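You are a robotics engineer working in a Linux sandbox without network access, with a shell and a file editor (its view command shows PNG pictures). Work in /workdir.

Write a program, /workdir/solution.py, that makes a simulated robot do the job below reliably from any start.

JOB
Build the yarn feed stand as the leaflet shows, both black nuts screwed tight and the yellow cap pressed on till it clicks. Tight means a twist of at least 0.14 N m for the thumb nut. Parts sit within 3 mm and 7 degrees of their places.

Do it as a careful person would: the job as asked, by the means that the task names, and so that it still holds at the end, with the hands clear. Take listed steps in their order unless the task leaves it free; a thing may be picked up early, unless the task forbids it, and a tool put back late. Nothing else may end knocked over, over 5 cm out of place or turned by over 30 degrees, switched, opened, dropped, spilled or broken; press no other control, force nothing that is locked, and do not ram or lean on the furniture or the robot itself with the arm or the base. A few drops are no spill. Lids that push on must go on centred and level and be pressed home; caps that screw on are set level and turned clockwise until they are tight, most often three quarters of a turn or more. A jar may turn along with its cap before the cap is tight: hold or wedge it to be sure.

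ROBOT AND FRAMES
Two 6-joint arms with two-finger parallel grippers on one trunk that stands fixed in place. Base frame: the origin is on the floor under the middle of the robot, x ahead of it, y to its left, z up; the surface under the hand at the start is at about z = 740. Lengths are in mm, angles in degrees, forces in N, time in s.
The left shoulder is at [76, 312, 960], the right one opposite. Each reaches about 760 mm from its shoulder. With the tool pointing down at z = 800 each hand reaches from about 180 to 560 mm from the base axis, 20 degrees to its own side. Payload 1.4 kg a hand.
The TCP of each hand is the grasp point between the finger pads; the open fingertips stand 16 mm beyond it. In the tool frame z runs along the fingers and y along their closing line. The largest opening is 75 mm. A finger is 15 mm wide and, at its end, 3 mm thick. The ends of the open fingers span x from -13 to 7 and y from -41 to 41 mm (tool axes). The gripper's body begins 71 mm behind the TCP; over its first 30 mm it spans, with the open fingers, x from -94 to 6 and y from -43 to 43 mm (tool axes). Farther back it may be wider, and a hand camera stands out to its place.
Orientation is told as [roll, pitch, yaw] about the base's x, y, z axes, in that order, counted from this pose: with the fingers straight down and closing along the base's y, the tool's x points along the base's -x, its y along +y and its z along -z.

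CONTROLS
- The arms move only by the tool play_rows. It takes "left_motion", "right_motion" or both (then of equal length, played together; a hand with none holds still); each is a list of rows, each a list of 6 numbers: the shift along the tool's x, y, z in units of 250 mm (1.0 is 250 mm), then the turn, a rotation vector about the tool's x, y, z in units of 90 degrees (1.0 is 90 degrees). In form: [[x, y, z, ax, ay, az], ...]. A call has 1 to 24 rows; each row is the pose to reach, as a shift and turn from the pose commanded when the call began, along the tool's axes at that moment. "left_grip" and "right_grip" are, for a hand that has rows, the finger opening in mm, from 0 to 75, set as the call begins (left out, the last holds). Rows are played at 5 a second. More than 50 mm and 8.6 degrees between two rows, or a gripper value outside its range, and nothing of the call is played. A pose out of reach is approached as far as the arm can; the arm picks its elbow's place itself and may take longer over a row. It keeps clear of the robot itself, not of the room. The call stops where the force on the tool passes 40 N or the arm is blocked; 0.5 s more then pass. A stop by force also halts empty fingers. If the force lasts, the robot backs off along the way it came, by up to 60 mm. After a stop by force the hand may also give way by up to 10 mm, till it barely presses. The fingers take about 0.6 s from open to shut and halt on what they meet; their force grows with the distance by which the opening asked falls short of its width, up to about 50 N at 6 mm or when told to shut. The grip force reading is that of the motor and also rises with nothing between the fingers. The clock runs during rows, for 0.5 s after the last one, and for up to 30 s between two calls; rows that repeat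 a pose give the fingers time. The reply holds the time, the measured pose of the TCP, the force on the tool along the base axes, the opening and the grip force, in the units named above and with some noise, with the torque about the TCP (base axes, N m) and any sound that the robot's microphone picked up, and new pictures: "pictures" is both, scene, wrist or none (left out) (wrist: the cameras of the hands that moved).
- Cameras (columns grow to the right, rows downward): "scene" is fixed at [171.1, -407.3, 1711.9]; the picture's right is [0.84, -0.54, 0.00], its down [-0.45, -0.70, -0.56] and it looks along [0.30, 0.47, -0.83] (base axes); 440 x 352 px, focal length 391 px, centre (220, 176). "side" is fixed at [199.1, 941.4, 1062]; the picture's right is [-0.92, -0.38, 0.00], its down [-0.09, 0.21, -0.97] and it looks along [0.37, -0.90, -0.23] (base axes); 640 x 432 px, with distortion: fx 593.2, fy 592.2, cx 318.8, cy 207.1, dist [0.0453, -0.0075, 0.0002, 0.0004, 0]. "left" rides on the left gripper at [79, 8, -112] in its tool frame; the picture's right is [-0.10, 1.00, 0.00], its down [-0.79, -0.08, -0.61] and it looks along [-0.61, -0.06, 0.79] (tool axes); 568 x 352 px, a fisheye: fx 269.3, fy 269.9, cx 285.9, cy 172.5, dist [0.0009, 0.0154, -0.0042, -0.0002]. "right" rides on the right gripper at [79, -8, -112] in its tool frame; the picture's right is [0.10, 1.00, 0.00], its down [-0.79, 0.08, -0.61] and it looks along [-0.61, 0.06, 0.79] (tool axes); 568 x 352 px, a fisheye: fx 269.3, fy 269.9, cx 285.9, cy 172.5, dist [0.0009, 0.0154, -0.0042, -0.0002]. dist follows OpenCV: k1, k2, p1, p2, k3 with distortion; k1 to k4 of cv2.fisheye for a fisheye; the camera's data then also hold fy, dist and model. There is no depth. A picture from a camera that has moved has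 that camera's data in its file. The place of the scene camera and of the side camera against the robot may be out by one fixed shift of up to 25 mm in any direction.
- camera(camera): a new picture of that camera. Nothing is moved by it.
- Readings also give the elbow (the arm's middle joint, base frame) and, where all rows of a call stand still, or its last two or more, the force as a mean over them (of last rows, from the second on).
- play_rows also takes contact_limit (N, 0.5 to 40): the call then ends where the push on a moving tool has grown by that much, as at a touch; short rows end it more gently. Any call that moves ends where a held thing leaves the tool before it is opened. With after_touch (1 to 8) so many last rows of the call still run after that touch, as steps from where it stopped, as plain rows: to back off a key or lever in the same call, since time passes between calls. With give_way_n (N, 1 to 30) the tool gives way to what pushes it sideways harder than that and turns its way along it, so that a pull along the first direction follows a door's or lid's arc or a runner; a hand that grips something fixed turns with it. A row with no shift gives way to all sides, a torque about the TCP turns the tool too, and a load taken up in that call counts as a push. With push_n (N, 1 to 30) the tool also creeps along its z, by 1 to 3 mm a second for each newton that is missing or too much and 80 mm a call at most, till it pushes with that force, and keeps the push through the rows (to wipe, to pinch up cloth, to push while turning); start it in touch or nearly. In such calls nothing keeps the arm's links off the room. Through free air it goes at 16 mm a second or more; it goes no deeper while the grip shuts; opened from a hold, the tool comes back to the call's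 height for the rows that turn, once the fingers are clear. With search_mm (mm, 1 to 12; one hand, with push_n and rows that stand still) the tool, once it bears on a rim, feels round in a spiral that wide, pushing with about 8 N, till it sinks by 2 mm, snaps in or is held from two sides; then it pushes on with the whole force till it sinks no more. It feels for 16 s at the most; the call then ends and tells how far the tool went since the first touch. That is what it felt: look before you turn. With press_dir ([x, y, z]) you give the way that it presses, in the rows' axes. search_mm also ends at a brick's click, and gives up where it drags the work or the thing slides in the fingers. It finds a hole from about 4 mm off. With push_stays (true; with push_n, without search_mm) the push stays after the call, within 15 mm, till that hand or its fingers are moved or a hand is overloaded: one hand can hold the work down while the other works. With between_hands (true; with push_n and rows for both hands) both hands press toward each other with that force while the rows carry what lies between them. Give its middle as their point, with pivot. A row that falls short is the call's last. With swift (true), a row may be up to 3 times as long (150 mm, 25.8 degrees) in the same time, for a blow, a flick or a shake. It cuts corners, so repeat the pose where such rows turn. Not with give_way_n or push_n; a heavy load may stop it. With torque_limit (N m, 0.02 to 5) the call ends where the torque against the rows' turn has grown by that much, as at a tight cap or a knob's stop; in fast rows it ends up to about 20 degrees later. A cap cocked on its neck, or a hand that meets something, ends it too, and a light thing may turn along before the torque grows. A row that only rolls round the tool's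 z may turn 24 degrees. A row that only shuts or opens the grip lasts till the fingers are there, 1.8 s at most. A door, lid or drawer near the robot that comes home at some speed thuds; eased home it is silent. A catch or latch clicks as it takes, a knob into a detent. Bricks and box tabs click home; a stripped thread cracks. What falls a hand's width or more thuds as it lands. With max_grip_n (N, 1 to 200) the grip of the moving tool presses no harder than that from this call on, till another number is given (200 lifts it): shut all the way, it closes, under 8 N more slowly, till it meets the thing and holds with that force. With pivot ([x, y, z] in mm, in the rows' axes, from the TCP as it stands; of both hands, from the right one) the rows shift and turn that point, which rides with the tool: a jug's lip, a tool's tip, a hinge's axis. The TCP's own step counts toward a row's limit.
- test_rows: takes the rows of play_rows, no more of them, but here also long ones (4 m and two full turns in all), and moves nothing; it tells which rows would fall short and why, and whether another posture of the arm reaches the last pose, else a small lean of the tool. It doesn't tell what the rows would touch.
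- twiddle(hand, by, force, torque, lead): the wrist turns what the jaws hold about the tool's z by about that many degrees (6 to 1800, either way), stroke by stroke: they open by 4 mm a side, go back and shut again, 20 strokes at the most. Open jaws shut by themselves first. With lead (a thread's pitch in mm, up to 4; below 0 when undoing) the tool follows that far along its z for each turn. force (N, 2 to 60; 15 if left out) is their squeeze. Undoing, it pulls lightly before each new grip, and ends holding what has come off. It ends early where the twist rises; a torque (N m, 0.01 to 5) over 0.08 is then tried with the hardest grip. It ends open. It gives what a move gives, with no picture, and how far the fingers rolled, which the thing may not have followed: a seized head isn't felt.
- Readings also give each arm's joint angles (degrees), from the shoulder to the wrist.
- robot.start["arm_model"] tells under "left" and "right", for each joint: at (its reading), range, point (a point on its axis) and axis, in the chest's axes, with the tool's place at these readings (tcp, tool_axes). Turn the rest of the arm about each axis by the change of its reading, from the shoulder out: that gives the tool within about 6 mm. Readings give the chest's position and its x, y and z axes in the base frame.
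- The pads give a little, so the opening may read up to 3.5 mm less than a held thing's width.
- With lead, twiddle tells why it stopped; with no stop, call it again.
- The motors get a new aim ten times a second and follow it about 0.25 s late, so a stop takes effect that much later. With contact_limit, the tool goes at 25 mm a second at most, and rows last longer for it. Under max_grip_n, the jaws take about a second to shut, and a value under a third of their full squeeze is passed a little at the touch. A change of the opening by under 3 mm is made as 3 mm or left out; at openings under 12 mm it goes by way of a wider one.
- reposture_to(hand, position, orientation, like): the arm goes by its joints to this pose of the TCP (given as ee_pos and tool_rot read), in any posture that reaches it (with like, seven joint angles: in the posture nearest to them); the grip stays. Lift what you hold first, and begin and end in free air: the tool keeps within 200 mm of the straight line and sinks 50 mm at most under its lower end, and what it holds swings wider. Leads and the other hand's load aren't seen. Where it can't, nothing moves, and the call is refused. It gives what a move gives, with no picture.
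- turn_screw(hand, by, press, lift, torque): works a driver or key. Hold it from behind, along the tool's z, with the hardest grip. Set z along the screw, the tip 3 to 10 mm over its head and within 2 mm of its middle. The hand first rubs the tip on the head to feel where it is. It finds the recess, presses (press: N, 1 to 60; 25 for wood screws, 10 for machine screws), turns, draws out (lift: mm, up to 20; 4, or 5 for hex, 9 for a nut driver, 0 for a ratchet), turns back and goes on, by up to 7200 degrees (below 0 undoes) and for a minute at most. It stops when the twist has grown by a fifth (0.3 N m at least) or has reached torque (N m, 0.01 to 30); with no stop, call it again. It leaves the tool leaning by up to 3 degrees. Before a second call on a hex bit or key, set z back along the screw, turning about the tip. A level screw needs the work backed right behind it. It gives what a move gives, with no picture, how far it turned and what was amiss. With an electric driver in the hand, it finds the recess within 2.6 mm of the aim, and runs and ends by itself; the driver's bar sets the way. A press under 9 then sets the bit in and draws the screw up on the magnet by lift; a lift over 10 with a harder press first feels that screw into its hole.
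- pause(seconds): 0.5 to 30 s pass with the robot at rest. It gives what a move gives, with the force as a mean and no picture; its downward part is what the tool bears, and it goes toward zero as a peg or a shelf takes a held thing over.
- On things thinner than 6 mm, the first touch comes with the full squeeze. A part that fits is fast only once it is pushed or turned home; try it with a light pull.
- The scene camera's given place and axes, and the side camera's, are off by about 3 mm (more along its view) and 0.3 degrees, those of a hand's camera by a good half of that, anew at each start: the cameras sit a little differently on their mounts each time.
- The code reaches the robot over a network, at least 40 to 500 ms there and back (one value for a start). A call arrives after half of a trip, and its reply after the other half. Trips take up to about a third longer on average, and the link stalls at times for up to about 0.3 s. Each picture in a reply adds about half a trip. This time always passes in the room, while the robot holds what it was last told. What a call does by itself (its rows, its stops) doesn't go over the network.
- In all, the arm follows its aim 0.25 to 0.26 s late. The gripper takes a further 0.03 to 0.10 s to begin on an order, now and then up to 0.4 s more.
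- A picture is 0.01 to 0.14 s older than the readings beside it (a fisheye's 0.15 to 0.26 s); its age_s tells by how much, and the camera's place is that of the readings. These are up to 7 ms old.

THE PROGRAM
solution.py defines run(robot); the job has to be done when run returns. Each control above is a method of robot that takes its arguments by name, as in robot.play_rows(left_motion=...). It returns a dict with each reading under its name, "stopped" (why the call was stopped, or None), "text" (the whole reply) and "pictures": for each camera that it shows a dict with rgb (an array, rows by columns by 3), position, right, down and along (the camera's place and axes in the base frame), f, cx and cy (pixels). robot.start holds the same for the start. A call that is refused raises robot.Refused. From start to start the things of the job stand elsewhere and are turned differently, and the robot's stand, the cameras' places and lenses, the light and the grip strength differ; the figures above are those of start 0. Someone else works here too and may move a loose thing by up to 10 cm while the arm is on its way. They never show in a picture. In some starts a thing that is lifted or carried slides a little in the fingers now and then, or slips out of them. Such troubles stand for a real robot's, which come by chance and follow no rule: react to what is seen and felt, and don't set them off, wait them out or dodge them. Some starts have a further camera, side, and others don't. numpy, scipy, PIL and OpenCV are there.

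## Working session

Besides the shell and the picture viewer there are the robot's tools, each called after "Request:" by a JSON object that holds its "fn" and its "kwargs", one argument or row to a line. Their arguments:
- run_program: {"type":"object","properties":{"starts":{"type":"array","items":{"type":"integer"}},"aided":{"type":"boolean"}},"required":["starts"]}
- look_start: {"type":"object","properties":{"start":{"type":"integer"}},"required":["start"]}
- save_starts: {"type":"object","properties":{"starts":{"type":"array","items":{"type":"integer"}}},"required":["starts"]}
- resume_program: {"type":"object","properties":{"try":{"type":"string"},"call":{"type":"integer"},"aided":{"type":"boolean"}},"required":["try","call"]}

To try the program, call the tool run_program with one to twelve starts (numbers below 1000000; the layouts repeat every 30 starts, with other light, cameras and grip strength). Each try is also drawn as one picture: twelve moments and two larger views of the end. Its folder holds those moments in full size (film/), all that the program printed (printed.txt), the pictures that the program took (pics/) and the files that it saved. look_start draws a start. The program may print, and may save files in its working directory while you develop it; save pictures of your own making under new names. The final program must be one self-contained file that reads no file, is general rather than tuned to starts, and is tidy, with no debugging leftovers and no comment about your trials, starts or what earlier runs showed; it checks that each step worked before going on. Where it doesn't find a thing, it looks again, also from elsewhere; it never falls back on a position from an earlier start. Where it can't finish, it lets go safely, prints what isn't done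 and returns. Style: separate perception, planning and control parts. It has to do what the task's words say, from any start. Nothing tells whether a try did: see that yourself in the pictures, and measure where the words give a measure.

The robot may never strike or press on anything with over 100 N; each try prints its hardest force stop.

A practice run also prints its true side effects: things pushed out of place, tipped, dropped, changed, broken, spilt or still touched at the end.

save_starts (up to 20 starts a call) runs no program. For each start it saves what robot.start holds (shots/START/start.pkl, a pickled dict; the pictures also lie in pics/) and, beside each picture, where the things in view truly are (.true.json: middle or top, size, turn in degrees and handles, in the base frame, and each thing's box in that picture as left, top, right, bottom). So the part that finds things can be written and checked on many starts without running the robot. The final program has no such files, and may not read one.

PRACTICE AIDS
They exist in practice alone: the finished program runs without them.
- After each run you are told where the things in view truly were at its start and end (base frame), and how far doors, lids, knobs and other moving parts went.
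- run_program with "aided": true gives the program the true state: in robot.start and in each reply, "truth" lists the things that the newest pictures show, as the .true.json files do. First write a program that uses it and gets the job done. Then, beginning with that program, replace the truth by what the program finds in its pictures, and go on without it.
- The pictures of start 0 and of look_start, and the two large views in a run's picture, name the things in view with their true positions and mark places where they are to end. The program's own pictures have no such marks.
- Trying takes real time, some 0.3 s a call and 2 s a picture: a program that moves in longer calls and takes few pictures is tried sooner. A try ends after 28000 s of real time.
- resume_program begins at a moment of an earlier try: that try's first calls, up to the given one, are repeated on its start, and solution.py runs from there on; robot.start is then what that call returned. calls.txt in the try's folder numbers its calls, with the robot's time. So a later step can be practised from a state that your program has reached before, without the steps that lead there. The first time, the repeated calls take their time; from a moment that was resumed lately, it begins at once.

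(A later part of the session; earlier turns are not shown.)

```bash
cd /workdir && cat src/d_planning.py src/e_control.py
```

```text
# ======================================================================================
# Planning
# ======================================================================================

class Trouble(Exception):
    """A step has not gone as planned."""


class BadGrip(Trouble):
    """A part has to be put down and taken anew."""


def tilted(tilt):
    """The tool's turn with its fingers pointing down and, by the tilt, outward along x."""
    return rotation(np.multiply.outer(tilt, [0, -1, 0])) @ TOOL_DOWN


def pad_grip(tilt, height, pad=(1, 0, 9)):
    """The tool's pose in a thing's frame with the given point of the pads on its axis at that height."""
    return pose(tilted(tilt), height * UP - tilted(tilt) @ pad)


def low_grip(tilt, lift=0.0):
    """The tool's pose in a flat thing's frame with the fingertips level with its underside."""
    grip = pad_grip(tilt, 0)
    return shift(z=lift - apply(grip, FINGERTIP)[2]) @ grip


def flat_grip(along, heading, upper):
    """The tool's pose in the bar's frame, lying level with one finger over the bar and one under it."""
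    turn = rotation(heading * UP) @ rotation([upper * np.pi / 2, 0, 0]) @ tilted(np.pi / 2)
    return pose(turn, [along, 0, SHAPES["guide bar"].height / 2] - turn @ [-1, 0, 4])


class Handling:
    """How a kind of part is held: its grips, its width, the squeeze, and whether the tips go down to the ground."""

    def __init__(self, grips, width, squeeze, grounded=False, opening=None):
        self.grips, self.width, self.squeeze, self.grounded = np.array(grips), width, squeeze, grounded
        self.opening = opening or min(75.0, width + (16 if width < 36 else 30))


def handling_of(thing):
    if thing.kind == "mast":
        return Handling([pad_grip(tilt * DEG, 128, (-6, 0, -4)) for tilt in range(30, 81, 5)], 18, 60)
    if thing.kind.endswith("cone"):
        return Handling([pad_grip(tilt * DEG, 66, (-3, 0, 0)) for tilt in range(20, 81, 5)], 42, 22)
    if thing.kind == "guide bar":
        grips = [upright([along, 0, 0], askew * DEG) @ low_grip(tilt * DEG) for along, askew, tilt
                 in product((-40, -18, 18, 40), (0, -12, 12, -24, 24, -36, 36), range(-20, 46, 8))]
        return Handling(grips, 23.8, 60, True, 54)
    lift = 3.0 if thing.kind == "cap" else 0.0
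    return Handling([low_grip(tilt * DEG, lift) for tilt in range(0, 51, 5)], 2 * thing.shape.radius, 25, not lift)


BAR_BY_FACES = Handling([flat_grip(along, side * (90 + heading) * DEG, upper) for along, side, heading, upper
                         in product((-36, 36), (-1, 1), range(-40, 41, 20), (-1, 1))], 12.3, 60, opening=40)


def askew(grip, shape):
    """By how much the fingers turn a thing with flat sides as they shut on it."""
    return wrap(np.arctan2(-grip[..., 0, 1], grip[..., 1, 1]), shape.period) if shape.period else 0.0


class Place:
    """Where a part goes: on an upright axis of its carrier, entering at one height and resting at another."""

    def __init__(self, name, carrier, at, mouth, rest, tip=None):
        self.name, self.carrier, self.at = name, carrier, at
        self.mouth, self.rest, self.tip = mouth, rest, tip or mouth

    def frame(self, height):
        return self.carrier.pose @ shift(*self.at, height)

    def offset(self, thing):
        """The thing's foot, seen from where it is to rest."""
        return (invert(self.frame(self.rest)) @ thing.pose)[:3, 3]

    def height(self, thing):
        return self.rest + self.offset(thing)[2]


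class Planner:
    """Finds joint angles and routes for one arm."""

    def __init__(self, world, side):
        self.world, self.hand, self.chain = world, world.hands[side], world.hands[side].chain
        self.other = next(hand for hand in world.hands.values() if hand is not self.hand)
        self.outward = 1 if side == "left" else -1

    def bearing(self, place):
        """The direction from the arm's foot to a place."""
        offset = np.asarray(place)[..., :2] - self.chain.points[0, :2]
        return np.arctan2(offset[..., 1], offset[..., 0])

    def solve(self, tools, near=None, slack=0.0, reserve=1.0):
        """Joint readings at which the tool truly is at these poses, and which of them are well in reach."""
        if near is None:
            near = np.zeros(tools.shape[:-2] + (6,)) + np.radians([0, 50, 65, 35, 90, 0])
            near[..., 0] = self.bearing(tools[..., :3, 3]) * self.chain.axes[0, 2]
        joints, miss = self.chain.solve(tools, near, lambda q: self.hand.tool_at(q, slack))
        room = np.minimum(joints - self.chain.limits[0], self.chain.limits[1] - joints).min(-1)
        return joints, (miss < 0.5) & (room > reserve * 6 * DEG) & (joints[..., 2] > reserve * 22 * DEG)

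    def balls(self, hand, joints, opening):
        """Centres and radii of the balls that fill an arm and what it holds."""
        links = hand.links(joints, 0.0)
        local = GRIPPER_BALLS[:, :4] + np.outer(GRIPPER_BALLS[:, 4], [0, opening / 2, 0, 0])
        if thing := self.world.held(hand):
            corners = np.vstack([solid.corners for solid in thing.shape.solids] + [thing.shape.inside[:40]])
            local = np.vstack([local, np.c_[apply(invert(hand.pose) @ thing.pose, corners), 0 * corners[:, 0]]])
        points = hand.chain.skeleton(links)[0]
        forearm = points[..., 2:3, :] + np.linspace(0, 1, 6)[:, None] * (points[..., 3:4, :] - points[..., 2:3, :])
        centres = np.concatenate([apply(hand.tool_at(joints), local[:, :3]), forearm], -2)
        return centres, np.r_[local[:, 3], [42] * 6]

    def clearance(self, joints, opening=None, working=False):
        """For each posture, the gap to the nearest thing, the table and (less a margin) the other arm.

        At work the other arm will make way, and the fingertips and the held thing may touch what they work on.
        """
        centres, radii = self.balls(self.hand, joints, self.hand.opening if opening is None else opening)
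        tips, load = working & (radii < 3.6), working & (radii == 0)
        gaps = np.minimum(centres[..., 2] - TABLE_Z + 100 * tips, TRUNK.distance(centres))
        for thing in self.world.standing():
            frame, ground = thing.pose, thing.kind in FIXTURES or (bool(thing.place) and thing.shape.height < 20)
            near = np.linalg.norm(centres - apply(frame, thing.shape.centre), axis=-1) < thing.shape.size + radii + 60
            near &= ~(tips if ground else load)
            if near.any():
                points = apply(invert(frame), centres[near])
                gaps[near] = np.min([gaps[near]] + [solid.distance(points) for solid in thing.shape.solids], axis=0)
        gaps = (gaps - radii).min(-1)
        if not working:
            theirs, their_radii = self.balls(self.other, self.other.joints, self.other.opening)
            apart = cdist(centres.reshape(-1, 3), theirs) - their_radii
            gaps = np.minimum(gaps, (apart.min(1).reshape(centres.shape[:-1]) - radii).min(-1) - 15)
        return gaps

    def cost(self, tools, opening):
        """For each tool pose a cost that is low where the arm has room and is at ease."""
        joints, reached = self.solve(tools)
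        cost = np.full(reached.shape, np.inf)
        if reached.any():
            q = joints[reached]
            gaps = self.clearance(q, opening, working=True)
            cost[reached] = (np.where(gaps < 0.5, np.inf, 3 * np.maximum(0, 1 - gaps / 10) ** 2)
                             + (q[:, 5] / (80 * DEG)) ** 2 + ((q[:, 4] - 90 * DEG) / (40 * DEG)) ** 2
                             + np.maximum(0, (55 * DEG - q[:, 2]) / (20 * DEG)) ** 2)
        return cost

    def turned(self, shape, frame):
        """The frame at each yaw at which the shape looks the same; round shapes get yaws that suit the arm."""
        if shape.period:
            return frame @ upright([0, 0, 0], np.arange(0, 2 * np.pi - 0.1, shape.period))
        return frame @ upright([0, 0, 0], self.bearing(frame[:3, 3]) - yaw_of(frame) + np.arange(-50, 51, 10) * DEG)

    def holding_cost(self, frames, grips, rise, opening):
        """For each grip and frame, the cost of holding a thing there and so much higher."""
        tools = np.array([[shift(z=height) @ frames @ grip for height in (0, rise)] for grip in grips])
        return self.cost(tools, opening).max(1)

    def placing_cost(self, frames, grips, place, opening):
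        return self.holding_cost(frames, grips, place.tip - place.rest + 5, opening)

    def grasp(self, thing, handling, place=None):
        """The best grip for taking the thing and for putting it in its place, and that grip's cost."""
        here, grips = self.turned(thing.shape, thing.pose), handling.grips
        taking = self.holding_cost(here, grips, 30, handling.opening)
        cost = (taking.min(1) + (np.arccos(-grips[:, 2, 2]) / (70 * DEG)) ** 2
                + (askew(grips, thing.shape) / (20 * DEG)) ** 2 + (apply(grips, FINGERTIP)[:, 0] / 70) ** 2)
        if place:
            there = self.turned(thing.shape, place.frame(place.rest))
            cost += self.placing_cost(there, grips, place, handling.opening).min(1)
        best = cost.argmin()
        return invert(thing.pose) @ here[taking[best].argmin()] @ grips[best], cost[best]

    def facing(self, thing, handling, place):
        """The held thing's best yaw at its place, as a turn from the carrier's axes."""
        grip, rest = invert(thing.pose) @ self.hand.pose, place.frame(place.rest)
        there = self.turned(thing.shape, rest)
        if not thing.shape.period:
            there = there @ upright([0, 0, 0], np.pi / 2 - np.arctan2(grip[1, 1], grip[0, 1]))
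        costs = self.placing_cost(there, [grip], place, handling.opening)[0]
        if not np.isfinite(costs.min()):
            raise BadGrip(f"the {thing.kind} cannot be brought to its place with this grip")
        return invert(rest) @ there[costs.argmin()]

    def stroke(self, axis, grips, opening):
        """The grip that can turn a thing farthest about the z of a frame, and the yaws at the stroke's ends."""
        best = (-1, None, 0.0, 0.0)
        for grip in grips:
            middle = self.bearing(axis[:3, 3]) - yaw_of(axis) + np.pi / 2 - np.arctan2(grip[1, 1], grip[0, 1])
            yaws = middle + np.arange(-100, 101, 10) * DEG
            easy = self.holding_cost(axis @ upright([0, 0, 0], yaws), [grip], 8, opening)[0] < 3.0
            bounds = np.flatnonzero(np.diff(np.r_[False, easy, False])).reshape(-1, 2)
            for first, after in bounds:
                best = max(best, (after - first, grip, yaws[after - 1], yaws[first]), key=lambda entry: entry[0])
        if best[0] < 4:
            raise BadGrip("there is no room to turn the nut")
        return best[1:]

    def meeting(self, giver, thing, handling, place):
        """Where the other arm should hold the thing for this one to take it over, and this one's grip."""
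        held, grips = invert(thing.pose) @ giver.hand.pose, handling.grips
        grips = grips[grips[:, 0, 3] * apply(held, FINGERTIP)[0] < 0]
        there = self.turned(thing.shape, place.frame(place.rest))
        placing = self.placing_cost(there, grips, place, handling.opening).min(1)
        spots = product((300, 360, 420), (-60, 20, 100, 180), TABLE_Z + np.array([110, 160, 210]), range(0, 360, 20))
        frames = np.array([upright(spot[:3], spot[3] * DEG) for spot in spots])
        giving = giver.cost(frames @ held, giver.hand.opening)
        giving[np.isfinite(giving)] += 5 * np.maximum(0, 1 - self.room_round(thing, frames[np.isfinite(giving)]) / 60)
        frames, giving = frames[giving < 4], giving[giving < 4]
        grips, placing = grips[np.argsort(placing)[:10]], np.sort(placing)[:10]
        tools = np.array([[frames @ grip @ shift(z=-back) for back in (0, 45)] for grip in grips])
        cost = self.cost(tools, 75).max(1) + giving + 2 * placing[:, None]
        for i, k in zip(*np.unravel_index(np.argsort(cost, axis=None)[:200], cost.shape)):
            if np.isfinite(cost[i, k]):
                mine, my_radii = self.balls(self.hand, self.solve(tools[i, :, k])[0], 64)
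                theirs, their_radii = self.balls(giver.hand, giver.solve(frames[k] @ held)[0], 44)
                apart = cdist(mine.reshape(-1, 3), theirs) - np.tile(my_radii, 2)[:, None] - their_radii
                if apart[:, their_radii > 0].min() > 12:
                    return frames[k], grips[i]
        raise BadGrip(f"the hands cannot pass on the {thing.kind} with this grip")

    def room_round(self, thing, frames):
        """The gap between a thing at each of these poses and all others."""
        points = apply(frames, thing.shape.inside)
        return np.min([solid.distance(apply(invert(frame), points)).min(-1)
                       for frame, solid in self.world.solids([thing])], axis=0)

    def route(self, goal, opening=None):
        """Corners of a path through joint space that keeps clear, lifting the arm no more than needed."""
        start, home, fallback = self.hand.joints, self.home(), (-np.inf, None)
        lifts = [np.radians([0, -lift, 0, 0, 0, 0]) for lift in (0, 4, 8, 13, 20, 28)]
        options = [[start + lift, goal + lift] for lift in lifts]
        options += [[start + lift, home, goal + lift] for lift in lifts[1:]]
        options += [[start + lift, np.r_[start[0], home[1:]], np.r_[goal[0], home[1:]], goal + lift] for lift in lifts[1:]]
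        for corners in options:
            path = self.steps([start, *corners, goal], 12, 4 * DEG)
            gaps = self.clearance(np.vstack([start, path]), opening)
            way = np.r_[0, np.linalg.norm(np.diff(self.chain.forward(np.vstack([start, path]))[:, :3, 3], axis=0), axis=1)].cumsum()
            wanted = np.minimum(28, np.minimum(gaps[0] - 1 + 0.2 * way, gaps[-1] - 1 + 0.2 * (way[-1] - way)))
            spare = (gaps - wanted).min()
            if spare >= 0:
                return [*corners, goal]
            fallback = max(fallback, (spare, [*corners, goal]), key=lambda entry: entry[0])
        if fallback[0] < -18:
            raise Trouble(f"no clear route for the {self.hand.side} arm")
        return fallback[1]

    def steps(self, corners, length, angle):
        """Joint angles along the corners, so dense that the tool moves and turns no more than given."""
        path = []
        for start, end in zip(corners, corners[1:]):
            tools = self.chain.forward(np.linspace(start, end, 7))
            moves = untwist(invert(tools[:-1]) @ tools[1:])
            count = 6 * max(np.linalg.norm(moves[:, :3], axis=1).max() / length,
                            np.linalg.norm(moves[:, 3:], axis=1).max() / angle)
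            path += list(np.linspace(start, end, int(np.ceil(count)) + 1)[1:])
        return np.array(path or [corners[-1]])

    def home(self):
        """A folded posture, high and to the arm's own side."""
        return np.radians([0, 5, 100, 70, 90, 0])

    def viewpoint(self, target, across=None, distance=200.0, height=50.0):
        """A posture whose camera has a free, near view of the target, if asked across another line of sight."""
        joints = np.radians(RANDOM.uniform([-35, -5, 40, -30, 55, -35], [35, 75, 135, 80, 125, 35], (12000, 6)))
        joints[:, 0] += self.bearing(target) * self.chain.axes[0, 2]
        tools = self.hand.tool_at(joints)
        cameras = tools @ self.hand.mounting
        sight, local = target - cameras[:, :3, 3], apply(invert(cameras), target)
        length = np.linalg.norm(sight, axis=1)
        sideways, downward = np.arctan2(local[:, 0], local[:, 2]), np.arctan2(local[:, 1], local[:, 2])
        dip = np.arcsin(-sight[:, 2] / length)
        cost = np.abs(length - distance) / 100 + ((dip - (30 if across is not None else 50) * DEG) / (20 * DEG)) ** 2
        if across is not None:
            cost += 2 * (sight[:, :2] @ across[:2] / np.linalg.norm(sight[:, :2], axis=1) / np.linalg.norm(across[:2])) ** 2
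        clear = (np.abs(sideways) < 40 * DEG) & (downward > -26 * DEG) & (downward < np.abs(sideways) * 0.7 - 17 * DEG)
        clear &= (tools[:, 2, 3] > TABLE_Z + height) & (tools[:, 0, 3] < LEAFLET_X)
        order = np.argsort(np.where(clear, cost, np.inf))[:min(250, clear.sum())]
        cost = cost[order] + 5 * np.maximum(0, 1 - self.clearance(joints[order]) / 45)
        for frame, solid in self.world.solids([thing for thing in self.world.things if thing.held_by()]):
            back = invert(frame)
            rays = -sight[order] / length[order, None] @ back[:3, :3].T
            cost += 2 * (np.abs(solid.hit(apply(back, target), rays) - 130) < 105)
        return joints[order[cost.argmin()]]


# ======================================================================================
# Control
# ======================================================================================

class Arm:
    """Moves one arm by joint angles. Each joint trails its aim by its friction, which is allowed for."""

    ROW_UNITS = np.repeat([250.0, np.pi / 2], 3)
    LAG = np.radians([0.35, 1.3, 0.75, 0.8, 0.65, 0.55])
    STIFFNESS = np.array([80.0, 80.0, 80.0, 10.0, 10.0, 10.0])  # N m per radian
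    SHOULDER = np.eye(6)[1]

    def __init__(self, rig, side):
        self.rig, self.side = rig, side
        self.hand, self.plan = rig.world.hands[side], Planner(rig.world, side)
        self.chain = self.hand.chain
        self.command, self.aim = read_tool(rig.robot.start, side), self.chain.rest
        # Every fine move ends with the joints running in these senses, their aims so far ahead.
        self.senses = np.array([self.plan.outward, 1, -1, -1, self.plan.outward, 1])
        self.lead = self.senses * self.LAG
        self.force, self.torque = np.zeros(3), np.zeros(3)

    def read(self, reply):
        tool = read_tool(reply, self.side)
        joints = self.chain.solve(tool, np.radians(reply[self.side + "_joint angles"])[Chain.JOINTS])[0]
        if reply["stopped"]:
            self.command, self.aim = tool, joints
        self.hand.moved(joints, self.aim, reply[self.side + "_gripper_width"])
        self.force = np.array(reply.get(self.side + "_mean force", reply[self.side + "_ft_force"]))
        self.torque = np.array(reply[self.side + "_wrist_torque"])

    def play(self, aims, opening=None, **options):
        """Plays one row for each of the joint aims."""
        if opening is not None:
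            options[self.side + "_grip"] = float(np.clip(opening, 0, 75))
        for first in range(0, len(aims), 24):
            part = np.array(aims[first:first + 24])
            tools = self.chain.forward(part)
            options[self.side + "_motion"] = (untwist(invert(self.command) @ tools) / self.ROW_UNITS).tolist()
            reply = self.rig.robot.play_rows(**options)
            self.command, self.aim = tools[-1], part[-1]
            self.rig.read(reply)
            if not reply["stopped"] and "out of reach" in reply["text"]:
                self.regain()
                raise Trouble(f"the {self.side} arm fell short of a pose")
            if reply["stopped"]:
                break
        return reply

    def regain(self):
        """After a row has fallen short the command is unknown; a light stop sets it to the measured pose."""
        for way in ([0.3, 0, 1], [1, 0, 0.3], [0, 1, 0.3], [0, -1, 0.3]):
            row = np.r_[15 * np.array(way) @ self.hand.pose[:3, :3], 0, 0, 0] / self.ROW_UNITS
            rows = {self.side + "_motion": [row.tolist(), [0.0] * 6] * 2}
            reply = self.rig.robot.play_rows(contact_limit=0.5, **rows)
            self.rig.read(reply)
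            if reply["stopped"]:
                return

    def check(self, reply):
        if reply["stopped"]:
            raise Trouble(f"the {self.side} arm was stopped: {reply['stopped']}")

    def follow(self, corners, pace=35.0, rest=2, **options):
        """Runs the aim through the corners at so many mm a row."""
        path = list(self.plan.steps([self.aim, *corners], pace, min(pace / 5, 7) * DEG))
        self.check(self.play(path + path[-1:] * rest, **options))

    def leading(self, start, end):
        """The aim that takes the joints from the start to the end against their friction."""
        return end + self.LAG * np.clip((end - start) / (0.4 * DEG), -1, 1)

    def travel(self, goal, **options):
        corners = [self.hand.joints] + self.plan.route(goal)
        self.follow([self.leading(a, b) for a, b in zip(corners, corners[1:]) if np.abs(b - a).max() > 1e-6], **options)

    def grip(self, opening, **options):
        self.play([self.aim] * 2, opening, **options)

    def run_in(self, goal, point=(0, 0, 0)):
        """A turn of every joint, each in its usual sense, that brings a point of the tool straight down."""
        slope = self.chain.jacobian(goal, point)[:3] * self.senses * DEG * np.array([[2.0], [2.0], [0.25]])
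        usual = [0.7, 3.2, 1.0, 1.0, 1.3, 1.2]
        fit = lsq_linear(np.vstack([slope, np.eye(6)]), np.r_[0, 0, -6, usual], (0.6, 5))
        return fit.x * self.senses * DEG

    def settle(self, goal, point=(0, 0, 0), learn=True, **options):
        """Backs off upward and runs in to the goal, always alike, so that the joints trail alike."""
        back, end = goal - self.run_in(goal, point) - self.senses * self.LAG, goal + self.lead
        path = list(self.plan.steps([self.aim, back], 22, 4 * DEG)) + [back] * 2
        path += list(np.linspace(back, end, 7)[1:]) + [end] * 2 + [goal + self.lead / 3] * 2
        self.check(self.play(path, **options))
        if learn and np.abs(goal - self.hand.joints).max() < 1.5 * DEG:
            change = self.lead + 0.3 * (goal - self.hand.joints) - self.senses * self.LAG
            self.lead = self.senses * self.LAG + np.clip(change, -0.6 * DEG, 0.6 * DEG)

    def ease(self, **options):
        """Takes the strain off the arm where it stands."""
        self.follow([self.hand.joints], pace=15, **options)

    def reach(self, tool):
        """The readings at which a fine move leaves the tool truly at this pose."""
        joints, reached = self.plan.solve(tool, slack=-np.clip(self.lead, -0.45 * DEG, 0.45 * DEG), reserve=0.4)
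        if not reached:
            raise Trouble(f"a pose is out of the {self.side} arm's reach")
        return joints

    def trace(self, tools, rest=2, **options):
        """Plays one row for each of these poses of the tool."""
        joints = [self.hand.joints]
        for tool in tools:
            joints.append(self.plan.solve(tool, joints[-1], self.hand.slack)[0])
        aims = [self.leading(joints[max(0, i - 2)], joints[i]) for i in range(1, len(joints))]
        first = joints[0] + 0.7 * (aims[min(1, len(aims) - 1)] - joints[min(2, len(aims))])
        path = list(self.plan.steps([self.aim, first], 25, 7 * DEG)) + aims
        return self.play(path + path[-1:] * rest, **options)

    def glide(self, tool, pace=10.0, **options):
        """Takes the tool along a straight line to a nearby pose."""
        way = untwist(invert(self.hand.pose) @ tool)
        count = int(max(np.linalg.norm(way[:3]) / pace, np.linalg.norm(way[3:]) / (4 * DEG))) + 1
        self.check(self.trace(self.hand.pose @ twist(np.outer(np.arange(1, count + 1) / count, way)), **options))

    def orbit(self, axis, grip, start, end, step=12 * DEG, **options):
        """Turns a grip about the z of a frame, from one yaw to another, slowing toward both ends."""
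        times = np.linspace(0, 1, int(abs(end - start) / step) + 3)[1:]
        yaws = start + (end - start) * (times - 0.7 * np.sin(2 * np.pi * times) / (2 * np.pi))
        return self.trace(axis @ upright([0, 0, 0], yaws) @ grip, swift=True, **options)

    def steer(self, tool, **options):
        """Glides to a pose and then makes up for what the joints have trailed."""
        self.glide(tool, **options)
        for _ in range(2):
            if np.linalg.norm((tool - self.hand.pose)[:3, 3]) > 3:
                joints, goal = self.hand.joints, self.plan.solve(tool, self.hand.joints, self.hand.slack)[0]
                aims = np.array([self.aim + goal - joints, self.leading(joints, goal)])
                self.follow([np.where(goal > joints, aims.max(0), aims.min(0))], pace=10)

    def rise(self, height):
        self.steer(shift(z=height) @ self.hand.pose, pace=7.0)

    def back_off(self, length):
        self.glide(self.hand.pose @ shift(z=-length))

    def swing(self, point):
        """How a point of the base frame that rides with the tool moves as the shoulder alone turns downward."""
        return self.chain.jacobian(self.hand.joints, apply(invert(self.hand.pose), point))[:3, 1]

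    def dip(self, angle):
        """Turns the shoulder alone; the other joints' friction keeps them where they are."""
        self.follow([self.hand.joints + (angle + self.LAG) * self.SHOULDER], pace=3.0)

    def bearing_down(self, point, force):
        """The aim with which a point of the base frame, riding with the tool, presses with this force."""
        slope = self.chain.jacobian(self.hand.joints, apply(invert(self.hand.pose), point))[:3] / 1000
        return self.hand.joints + self.LAG * self.SHOULDER + np.asarray(force) @ slope / self.STIFFNESS

    def rub(self, point, towards, press, widest):
        """Bears down lightly at a point while a growing force to the side goes round, to feel for a way in."""
        turns = np.arange(21) * 2 * np.pi / 7 + RANDOM.uniform(0, 2 * np.pi)
        sizes = np.linspace(0.4, 1, len(turns)) * widest
        forces = np.c_[sizes * np.cos(turns), sizes * np.sin(turns), np.full(len(turns), -press)]
        joints = self.hand.joints
        centring = self.plan.solve(shift(*(towards - point)[:2]) @ self.hand.pose, joints, self.hand.slack)[0] - joints
        aims = list(self.bearing_down(point, np.vstack([forces, [[0, 0, -press]], [[0, 0, -0.5]] * 2])) + centring)
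        self.check(self.play(list(self.plan.steps([self.aim, aims[0]], 60, 12 * DEG))[:-1] + aims, swift=True))


class Rig:
    """The robot with both arms and the picture of the world that its readings and cameras feed."""

    def __init__(self, robot):
        self.robot, self.world = robot, World(robot.start)
        self.arms = {side: Arm(self, side) for side in self.world.hands}
        self.clicks = 0

    def other(self, arm):
        return next(other for other in self.arms.values() if other is not arm)

    def read(self, reply):
        for arm in self.arms.values():
            arm.read(reply)
        self.clicks += any(sound in reply.get("heard", "") for sound in ("click", "snap"))

    def views(self, *arms):
        """Pictures from these hands, taken once they are at rest."""
        reply = self.robot.play_rows(pictures="wrist", **{arm.side + "_motion": [[0.0] * 6] * 2 for arm in arms})
        self.read(reply)
        return [View(reply["pictures"][arm.side], arm.hand) for arm in arms]

    def look(self, *arms):
        """Updates the world. Gives True for things seen, False for those only missed."""
        seen = {}
        for view in self.views(*arms):
            for thing, found in self.world.survey(view).items():
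                seen[thing] = found or seen.get(thing, False)
        return seen
```

```bash
cd /workdir && cat src/f_job.py
```

```text
# ======================================================================================
# Job
# ======================================================================================

def note(*words):
    pass


class Job:
    """The leaflet's steps. Each is tried several times, and looked at before the next begins."""

    TIGHT = 0.28  # N m as read; the wrist's own friction makes up to 0.1 of it

    def __init__(self, robot):
        self.rig = Rig(robot)
        self.world, self.arms = self.rig.world, self.rig.arms
        self.base, self.mast = self.world.one("base"), self.world.one("mast")
        self.origins, self.steps = {}, self.leaflet()

    def leaflet(self):
        """The steps in their order: the kind of part, the side it is taken from, its place, how it is fitted."""
        def pair(kind, name, spots, mouth, rest, fit):
            return [(kind, side, Place(f"{side} {name}", self.base, spots[side], mouth, rest), fit) for side in spots]

        steps, height = [], COLLAR_TOP + 0.4
        for kind in ("tension disc", "wax ring", "brass weight"):
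            steps += pair(kind, "post", POSTS, POST_TOP, height, self.drop_on)
            height += SHAPES[kind].height + 0.3
        steps += pair("thumb nut", "post", POSTS, POST_TOP, SHAFT_TOP, self.screw_on)
        steps += pair("cone seat", "spindle", SPINDLES, SPINDLE_TOP, PLATE_TOP + 0.8, self.drop_on)
        for kind, side, source in (("red cone", "left", "right"), ("blue cone", "right", "left")):
            place = Place(f"{side} spindle", self.base, SPINDLES[side], SPINDLE_TOP, PLATE_TOP + 12.5)
            steps.append((kind, source, place, self.drop_on))
        return steps + [
            ("mast", "right", Place("socket", self.base, SOCKET, SOCKET_TOP, PLATE_TOP + 1), self.drop_on),
            ("guide bar", "left", Place("mast", self.mast, (0, 0), TENON_TOP, MAST_SHOULDER, PIN_TOP), self.lay_on),
            ("cap", "right", Place("mast", self.mast, (0, 0), PIN_TOP, TENON_TOP), self.press_on)]

    def build(self):
        self.survey()
        while self.steps:
            self.carry_out(*self.steps[0])
            self.steps.pop(0)

    def carry_out(self, kind, side, place, fit):
        last = None
        for _ in range(8):
            try:
                if last:
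                    self.recover(put_down=isinstance(last, BadGrip))
                return fit(self.choose(kind, side, place), place)
            except Trouble as trouble:
                print(f"{kind}: {trouble}")
                last = trouble
        raise Trouble(f"the {kind} could not be fitted")

    def recover(self, put_down):
        """Frees the hands after a trouble and takes note of what they have lost."""
        for arm in self.arms.values():
            arm.ease()
            thing = self.world.held(arm.hand)
            if thing and arm.hand.opening < 6:
                thing.lose()
            cramped = arm.plan.clearance(arm.hand.joints[None])[0] < 15
            if cramped and self.world.held(arm.hand):
                arm.rise(30)
            elif cramped:
                arm.grip(arm.hand.opening + 16)
                arm.back_off(45)
        for arm in self.arms.values():
            if put_down and self.world.held(arm.hand):
                self.put_back(arm, self.world.held(arm.hand))

    def retire(self, *arms):
        for arm in arms:
            if np.abs(arm.hand.joints - arm.plan.home()).max() > 5 * DEG:
                arm.travel(arm.plan.home())

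    # ---------------------------------------------------------------- finding

    def survey(self):
        for yaw, tilt, x, y in ((0, 0, 290, 220), (-20, 8, 410, 120)):
            for arm in self.arms.values():
                side = arm.plan.outward
                tool = upright([x, y * side, TABLE_Z + 220], yaw * side * DEG) @ pose(tilted(tilt * DEG), [0, 0, 0])
                arm.travel(arm.reach(tool), opening=0)
                self.rig.look(arm)
        self.retire(*self.arms.values())

    def search(self):
        """Looks over the table until all things are known, beginning where a missing one was last seen."""
        spots = [np.array([x, y, TABLE_Z]) for x in (330, 500, 670) for y in range(-400, 401, 160)]
        missing = [thing for thing in self.world.things if not thing.known]
        last = [np.r_[thing.last_seen[:2], TABLE_Z] for thing in missing if thing.last_seen is not None]
        spots.sort(key=lambda spot: np.linalg.norm(spot - (last + [[500, 0, TABLE_Z]])[0]))
        for spot in last + spots:
            if all(thing.known for thing in missing):
                return
            note("search", [thing.kind for thing in missing if not thing.known], spot)
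            arm = self.arms["left" if spot[1] > 0 else "right"]
            self.retire(self.rig.other(arm))
            arm.travel(arm.plan.viewpoint(spot, distance=300, height=170), opening=0)
            self.rig.look(arm)

    def choose(self, kind, side, place):
        """The part of this kind that is in hand or at the place, or else the loose one farthest to this side."""
        for thing in self.world.all(kind):
            if thing.held_by() or thing.place is place:
                return thing
        self.search()
        loose = [thing for thing in self.world.all(kind) if thing.loose()]
        if not (loose and self.base.known):
            raise Trouble(f"no {kind if self.base.known else 'base'} is to be seen")
        return max(loose, key=lambda thing: thing.pose[1, 3] * self.arms[side].plan.outward)

    def watch(self, arm, target):
        """Brings the other hand's camera to where it sees the target across this hand's line of sight."""
        other = self.rig.other(arm)
        other.travel(other.plan.viewpoint(target, target - arm.hand.camera[:3, 3]), opening=0)

    def look_at_held(self, arm, thing, carrier=None):
        """Finds out how the thing lies in the fingers now, and against what it is to go on; it may have slid."""
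        seen = False
        for attempt, share in enumerate((0.1, 0.1, 1.0, 2.0)):
            if attempt:
                self.watch(arm, thing.pose[:3, 3])
            thing.loosen(thing.play() * share)
            seen = self.rig.look(*self.arms.values()).get(thing)
            note("held", thing.kind, seen, untwist(invert(arm.hand.pose) @ thing.pose)[:3], arm.hand.opening, round(thing.doubt(carrier or arm.hand), 2))
            if seen and (not carrier or thing.doubt(carrier) < 1.2):
                return
        if not seen:
            raise BadGrip(f"the {thing.kind} is not to be made out in the fingers")

    # ---------------------------------------------------------------- taking

    def fetch(self, thing, place=None):
        """Takes the thing with an arm that can also bring it to its place, and gives that arm."""
        if thing.held_by():
            return self.arms[thing.held_by().side]
        handling = handling_of(thing)
        for arm in sorted(self.arms.values(), key=lambda arm: -arm.plan.outward * thing.pose[1, 3]):
            grip, cost = arm.plan.grasp(thing, handling, place)
            note("plan", arm.side, thing.kind, round(cost, 2), round(np.arccos(-grip[2, 2]) / DEG))
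            if np.isfinite(cost):
                self.retire(self.rig.other(arm))
                self.approach(arm, thing, handling, grip)
                self.take(arm, thing, handling)
                return arm
        raise Trouble(f"the {thing.kind} is out of reach")

    def approach(self, arm, thing, handling, grip):
        """Brings the open fingers round the thing."""
        def look():
            before = thing.pose
            if not self.rig.look(arm).get(thing) and thing.known:
                thing.lose()
            if not thing.known or np.linalg.norm((thing.pose - before)[:3, 3]) > 25:
                raise Trouble(f"the {thing.kind} is not where it was")

        goal = arm.reach(thing.pose @ grip)
        arm.travel(goal - 2.5 * arm.run_in(goal), opening=handling.opening)
        look()
        for _ in range(4):
            down = arm.swing(apply(thing.pose @ grip, FINGERTIP))
            above = shift(*(down / down[2] * (5 if handling.grounded else 0)))
            arm.settle(arm.reach(above @ thing.pose @ grip))
            look()
            miss = (invert(above @ thing.pose @ grip) @ arm.hand.pose)[:3, 3]
            note("take", thing.kind, miss)
            if np.linalg.norm(miss) < (3 if handling.grounded else 2):
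                break
        if handling.grounded:
            arm.dip(0.5 * DEG + 8 / -down[2])

    def take(self, arm, thing, handling):
        """Shuts the fingers on the thing and lifts it."""
        hand = arm.hand
        arm.grip(0, max_grip_n=handling.squeeze)
        hand.strained()
        turn = askew(invert(thing.pose) @ hand.pose, thing.shape)
        if abs(turn) > 6 * DEG:
            pivot = shift(*apply(hand.pose, FINGERTIP))
            thing.put(None, pivot @ upright([0, 0, 0], turn) @ invert(pivot) @ thing.pose, spread((4, 4, 0.5), DEG))
        thing.loosen(spread((2, 2, 0.1), (0.3 * DEG, 0.3 * DEG, 4 * DEG * bool(thing.shape.period))))
        seen = self.rig.look(arm).get(thing)
        note("  shut", seen, hand.opening, (invert(hand.pose) @ thing.pose)[:3, 3])
        if not (thing.known and abs(hand.opening - handling.width + 1) < 4):
            raise Trouble(f"the fingers did not get the {thing.kind}")
        thing.centred_in(hand)
        if handling.grounded:
            hand.touches(FINGERTIP, thing.pose[2, 3])
        self.origins[thing] = thing.pose
        thing.pass_to(hand)
        for height in (14, 24) if thing is self.mast else (20,):
            arm.rise(height)
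        hand.strained()

    def put_back(self, arm, thing):
        """Stands the held thing where it was taken from."""
        frame = self.origins[thing]
        self.retire(self.rig.other(arm))
        self.hover(arm, thing, frame @ shift(z=20))
        self.bring(arm, thing, frame)
        arm.grip(arm.hand.opening + 16)
        thing.lose()
        arm.rise(30)

    # ---------------------------------------------------------------- fitting

    def holding(self, arm, thing, frame):
        return arm.reach(frame @ invert(thing.pose) @ arm.hand.pose)

    def hover(self, arm, thing, frame):
        goal = self.holding(arm, thing, frame)
        arm.travel(goal - arm.run_in(goal))

    def bring(self, arm, thing, frame, **options):
        """A fine move that brings the held thing straight down to this pose."""
        arm.settle(self.holding(arm, thing, frame), (invert(arm.hand.pose) @ thing.pose)[:3, 3], **options)

    def present(self, arm, thing, place, facing):
        """Holds the thing just over its place, with both cameras on it."""
        self.retire(self.rig.other(arm))
        self.hover(arm, thing, place.frame(place.tip + 8) @ facing)
        self.watch(arm, place.frame(place.tip)[:3, 3])
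        self.look_at_held(arm, thing)
        self.bring(arm, thing, place.frame(place.tip + 6) @ facing)
        self.look_at_held(arm, thing, place.carrier)

    def engage(self, arm, thing, place, facing, depth=6.0, enough=3.0):
        """Brings the thing's foot past the tip of its place, feeling round where it lands on the rim."""
        def entered(what):
            past = place.tip - place.height(thing)
            if 0.3 * enough < past < enough + 2:
                arm.hand.strained()
                self.rig.look(*self.arms.values())
            note("  ", what, place.offset(thing)[:2], round(past, 1), round(place.tip - place.height(thing), 1), arm.force)
            return place.tip - place.height(thing) > enough

        for attempt in range(1, 13):
            self.bring(arm, thing, place.frame(place.tip - depth) @ facing, learn=False)
            if entered("land"):
                return
            for widest in (2.0, 2.6):
                arm.rub(thing.pose[:3, 3], place.frame(0)[:3, 3], 1.5, widest)
                if entered("rub"):
                    return
            self.bring(arm, thing, place.frame(place.tip + 6) @ facing)
            if attempt % 2 == 0:
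                self.watch(arm, place.frame(place.tip)[:3, 3])
            self.look_at_held(arm, thing, place.carrier)
        raise BadGrip(f"the {thing.kind} does not go on")

    def lower(self, arm, thing, place, facing):
        """Takes the thing down its axis until it rests or goes no farther."""
        stride = 12
        for _ in range(6):
            height = place.offset(thing)[2]
            goal = place.frame(place.rest + max(height - stride, -2.5)) @ facing
            arm.glide(goal @ invert(thing.pose) @ arm.hand.pose, pace=6)
            note("   lower", place.offset(thing), arm.force)
            if place.offset(thing)[2] > max(4, height - stride + 6):
                arm.rub(thing.pose[:3, 3], place.frame(0)[:3, 3], 2.5, 2.0)
                note("   rub", place.offset(thing), arm.force)
            if place.offset(thing)[2] < 3 or place.offset(thing)[2] > height - 6:
                return
            stride = 28

    def lodge(self, thing, place, height):
        """From now on the thing belongs to its place, and is expected at this height on its axis."""
        yaw = yaw_of(invert(place.frame(0)) @ thing.pose) if thing.kind == "guide bar" else 0.0
        thing.put(place.carrier, upright([*place.at, height], wrap(yaw, np.pi)),
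                  spread((0.5, 0.5, 1.0), (DEG, DEG, DEG * bool(thing.shape.period))))
        thing.place = place

    def let_go(self, arm, opening):
        arm.ease()
        arm.grip(opening)
        arm.hand.strained()

    def confirm(self, arm, thing, place):
        """Makes sure by sight that the thing sits in its place."""
        for _ in range(4):
            seen = self.rig.look(*self.arms.values()).get(thing)
            note("confirm", seen, place.offset(thing), round(lean_of(thing.pose) / DEG, 1))
            if seen and np.linalg.norm(place.offset(thing)) < 3 and lean_of(thing.pose) < 7 * DEG:
                return
            target = apply(thing.pose, thing.shape.centre)
            self.retire(self.rig.other(arm))
            arm.travel(arm.plan.viewpoint(target), opening=0)
            self.watch(arm, target)
        thing.lose()
        raise Trouble(f"the {thing.kind} does not sit on the {place.name}")

    def nearest_arm(self, thing):
        return self.arms["left" if thing.pose[1, 3] > 0 else "right"]

    def drop_on(self, thing, place):
        """Fits a part that slides home by its own weight."""
        arm, handling = self.nearest_arm(thing), handling_of(thing)
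        if thing.place is not place:
            arm = self.fetch(thing, place)
            facing = arm.plan.facing(thing, handling, place)
            self.present(arm, thing, place, facing)
            self.engage(arm, thing, place, facing)
            self.lower(arm, thing, place, facing)
            self.lodge(thing, place, place.rest)
            self.let_go(arm, handling.opening)
            arm.back_off(30)
        self.confirm(arm, thing, place)

    # ---------------------------------------------------------------- the nuts

    def screw_on(self, nut, place):
        arm, handling = self.nearest_arm(nut), handling_of(nut)
        if nut.place is not place:
            arm = self.fetch(nut, place)
            self.start_thread(arm, nut, place, handling)
        self.run_down(arm, nut, place, handling)
        arm.back_off(30)
        self.confirm(arm, nut, place)

    def start_thread(self, arm, nut, place, handling):
        grip, start, end = arm.plan.stroke(place.frame(place.mouth), [invert(nut.pose) @ arm.hand.pose], handling.opening)
        facing = upright([0, 0, 0], (start + 2 * end) / 3 if start - end < 90 * DEG else (start + end) / 2 + 20 * DEG)
        self.present(arm, nut, place, facing)
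        self.engage(arm, nut, place, facing, depth=4.5, enough=1.5)
        self.retire(self.rig.other(arm))
        height, grip = place.height(nut), invert(nut.pose) @ arm.hand.pose
        self.lodge(nut, place, height)
        arm.check(arm.orbit(place.frame(height - 4), grip, end + wrap(yaw_of(facing) - end), end, 8 * DEG))
        self.let_go(arm, handling.opening)

    def run_down(self, arm, nut, place, handling):
        """Turns the nut stroke by stroke until it is tight."""
        grip, start, end = arm.plan.stroke(place.frame(place.rest), handling.grips, handling.opening)
        note("stroke", round(np.arccos(-grip[2, 2]) / DEG), round((start - end) / DEG))
        height, turned, unseen = place.height(nut), 0.0, 2 * np.pi
        while turned < 12 * 2 * np.pi:
            self.regrip(arm, place.frame(height), grip, start)
            if unseen > np.pi * 1.9:
                nut.loosen(spread((0.2, 0.2, 1.5), (0, 0, 0)))
                if self.rig.look(arm).get(nut):
                    height, unseen = place.height(nut), 0.0
                note("  nut at", round(height, 2), unseen)
            arm.grip(0, max_grip_n=28)
            if abs(arm.hand.opening - handling.width) > 4:
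                nut.lose()
                raise Trouble("the nut is no longer on the post")
            stopped = arm.orbit(place.frame(height - 1), grip, start, end, torque_limit=0.1)["stopped"]
            note("  turned", arm.torque[2], (invert(place.frame(height)) @ arm.hand.pose @ invert(grip))[:3, 3])
            resists = stopped or arm.torque[2] > 0.15
            arm.ease()
            arm.grip(handling.opening)
            turned, unseen = turned + start - end, unseen + start - end
            height = max(place.rest, height - THREAD_PITCH * (start - end) / (2 * np.pi))
            nut.put(place.carrier, shift(*place.at, height), spread((0.3, 0.3, 0.5), (DEG, DEG, 0)))
            if (resists and height < place.rest + 1.5) or height == place.rest:
                self.regrip(arm, place.frame(height), grip, (start + end) / 2 + 15 * DEG)
                if self.tighten(arm, place.frame(height), handling.opening):
                    return
        raise Trouble("the nut does not get tight")

    def regrip(self, arm, axis, grip, yaw):
        """Takes the open fingers back round the nut."""
        now = invert(axis) @ arm.hand.pose
        start = yaw + wrap(np.arctan2(-now[0, 1], now[1, 1]) - yaw + 80 * DEG) - 80 * DEG
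        goal = axis @ upright([0, 0, 0], yaw) @ grip
        if np.abs(untwist(invert(axis @ upright([0, 0, 0], start) @ grip) @ arm.hand.pose)[3:]).max() > 4 * DEG:
            arm.glide(axis @ upright([0, 0, 4], start) @ grip)
        arm.check(arm.orbit(axis @ shift(z=1), grip, start, yaw, 14 * DEG))
        for _ in range(3):
            note("  back", (invert(goal) @ arm.hand.pose)[:3, 3])
            if np.linalg.norm((invert(goal) @ arm.hand.pose)[:3, 3]) < 3.2:
                return
            arm.settle(arm.reach(goal))

    def tighten(self, arm, axis, opening):
        """Twists with the hardest grip, never aiming so far ahead that the thread could strip. Tells if it holds."""
        arm.grip(0, max_grip_n=200)
        twists = []
        while len(twists) < 10 and sum(twist > self.TIGHT for twist in twists) < 2:
            ahead = arm.plan.solve(axis @ upright([0, 0, 0], -2.4 * DEG) @ invert(axis) @ arm.hand.pose,
                                   arm.hand.joints, arm.hand.slack)[0]
            arm.check(arm.play([arm.leading(arm.hand.joints, ahead)] * 3))
            twists.append(arm.torque[2])
        note("  tighten", np.array(twists))
        arm.ease()
        arm.grip(opening)
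        return np.sort(twists)[-2] > self.TIGHT - 0.03

    # ---------------------------------------------------------------- the bar and the cap

    def pass_on(self, giver, bar, place):
        """The other hand takes the bar by its faces, the only way in which it can reach the mast's top."""
        taker = self.rig.other(giver)
        frame, grip = taker.plan.meeting(giver.plan, bar, BAR_BY_FACES, place)
        note("meeting", frame[:3, 3], round(yaw_of(frame) / DEG), untwist(grip))
        giver.travel(self.holding(giver, bar, frame))
        taker.travel(taker.reach(bar.pose @ grip @ shift(z=-45)), opening=60)
        self.look_at_held(giver, bar)
        for back in (25, 0, 0, 0):
            taker.steer(bar.pose @ grip @ shift(z=-back))
            self.rig.look(*self.arms.values())
            miss = untwist(invert(bar.pose @ grip) @ taker.hand.pose)
            note("  reach", miss[:3], miss[3:] / DEG)
            if np.linalg.norm(miss[:3]) < 3.5:
                break
        taker.grip(0, max_grip_n=BAR_BY_FACES.squeeze)
        note("  shut", taker.hand.opening)
        if abs(taker.hand.opening - BAR_BY_FACES.width) > 4:
            taker.grip(60)
            taker.back_off(45)
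            raise Trouble("the second hand did not get the bar")
        giver.grip(44)
        bar.pass_to(taker.hand)
        giver.back_off(40)
        taker.hand.strained()
        bar.loosen(spread((2, 2, 2), 2 * DEG))
        self.look_at_held(taker, bar)
        return taker

    def lay_on(self, bar, place):
        arm = self.nearest_arm(bar)
        if bar.place is not place:
            arm = self.fetch(bar)
            if arm.hand.opening > BAR_BY_FACES.width + 5:
                arm = self.pass_on(arm, bar, place)
            facing = arm.plan.facing(bar, BAR_BY_FACES, place)
            self.present(arm, bar, place, facing)
            checkpoint(self, "bar presented")
            self.engage(arm, bar, place, facing)
            self.find_tenon(arm, bar, place, facing)
            self.lower(arm, bar, place, facing)
            self.lodge(bar, place, place.rest)
            self.let_go(arm, BAR_BY_FACES.opening)
            arm.back_off(45)
        self.confirm(arm, bar, place)

    def find_tenon(self, arm, bar, place, facing):
        """With the pin through the bar's hole, feels round until the hole drops over the tenon."""
        for attempt in range(12):
            arm.glide(place.frame(place.mouth - 4) @ facing @ invert(bar.pose) @ arm.hand.pose, pace=4)
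            note("   tenon", place.offset(bar)[:2], round(place.mouth - place.height(bar), 1), arm.force)
            if place.height(bar) > place.mouth - 3:
                arm.rub(bar.pose[:3, 3], place.frame(0)[:3, 3], 1.5, (2.0, 2.6, 3.2)[attempt % 3])
                note("   rub", place.offset(bar)[:2], round(place.mouth - place.height(bar), 1), arm.force)
            if place.height(bar) < place.mouth - 3:
                return
            if attempt % 3 == 2:
                self.look_at_held(arm, bar)
        raise Trouble("the bar does not go over the tenon")

    def press_on(self, cap, place):
        arm, handling = self.fetch(cap, place), handling_of(cap)
        facing = arm.plan.facing(cap, handling, place)
        self.present(arm, cap, place, facing)
        checkpoint(self, "cap held")
        self.engage(arm, cap, place, facing)
        arm.grip(0, max_grip_n=200)
        clicks, point = self.rig.clicks, cap.pose[:3, 3]
        self.lodge(cap, place, place.rest)
        for force in range(4, 33, 2):
            stopped = arm.play(arm.plan.steps([arm.aim, arm.bearing_down(point, [0, 0, -force])], 8, 3 * DEG))["stopped"]
            note("  press", force, arm.force, arm.torque)
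            if self.rig.clicks > clicks or stopped:
                break
        self.let_go(arm, handling.opening)
        arm.back_off(30)
        self.confirm(arm, cap, place)
```

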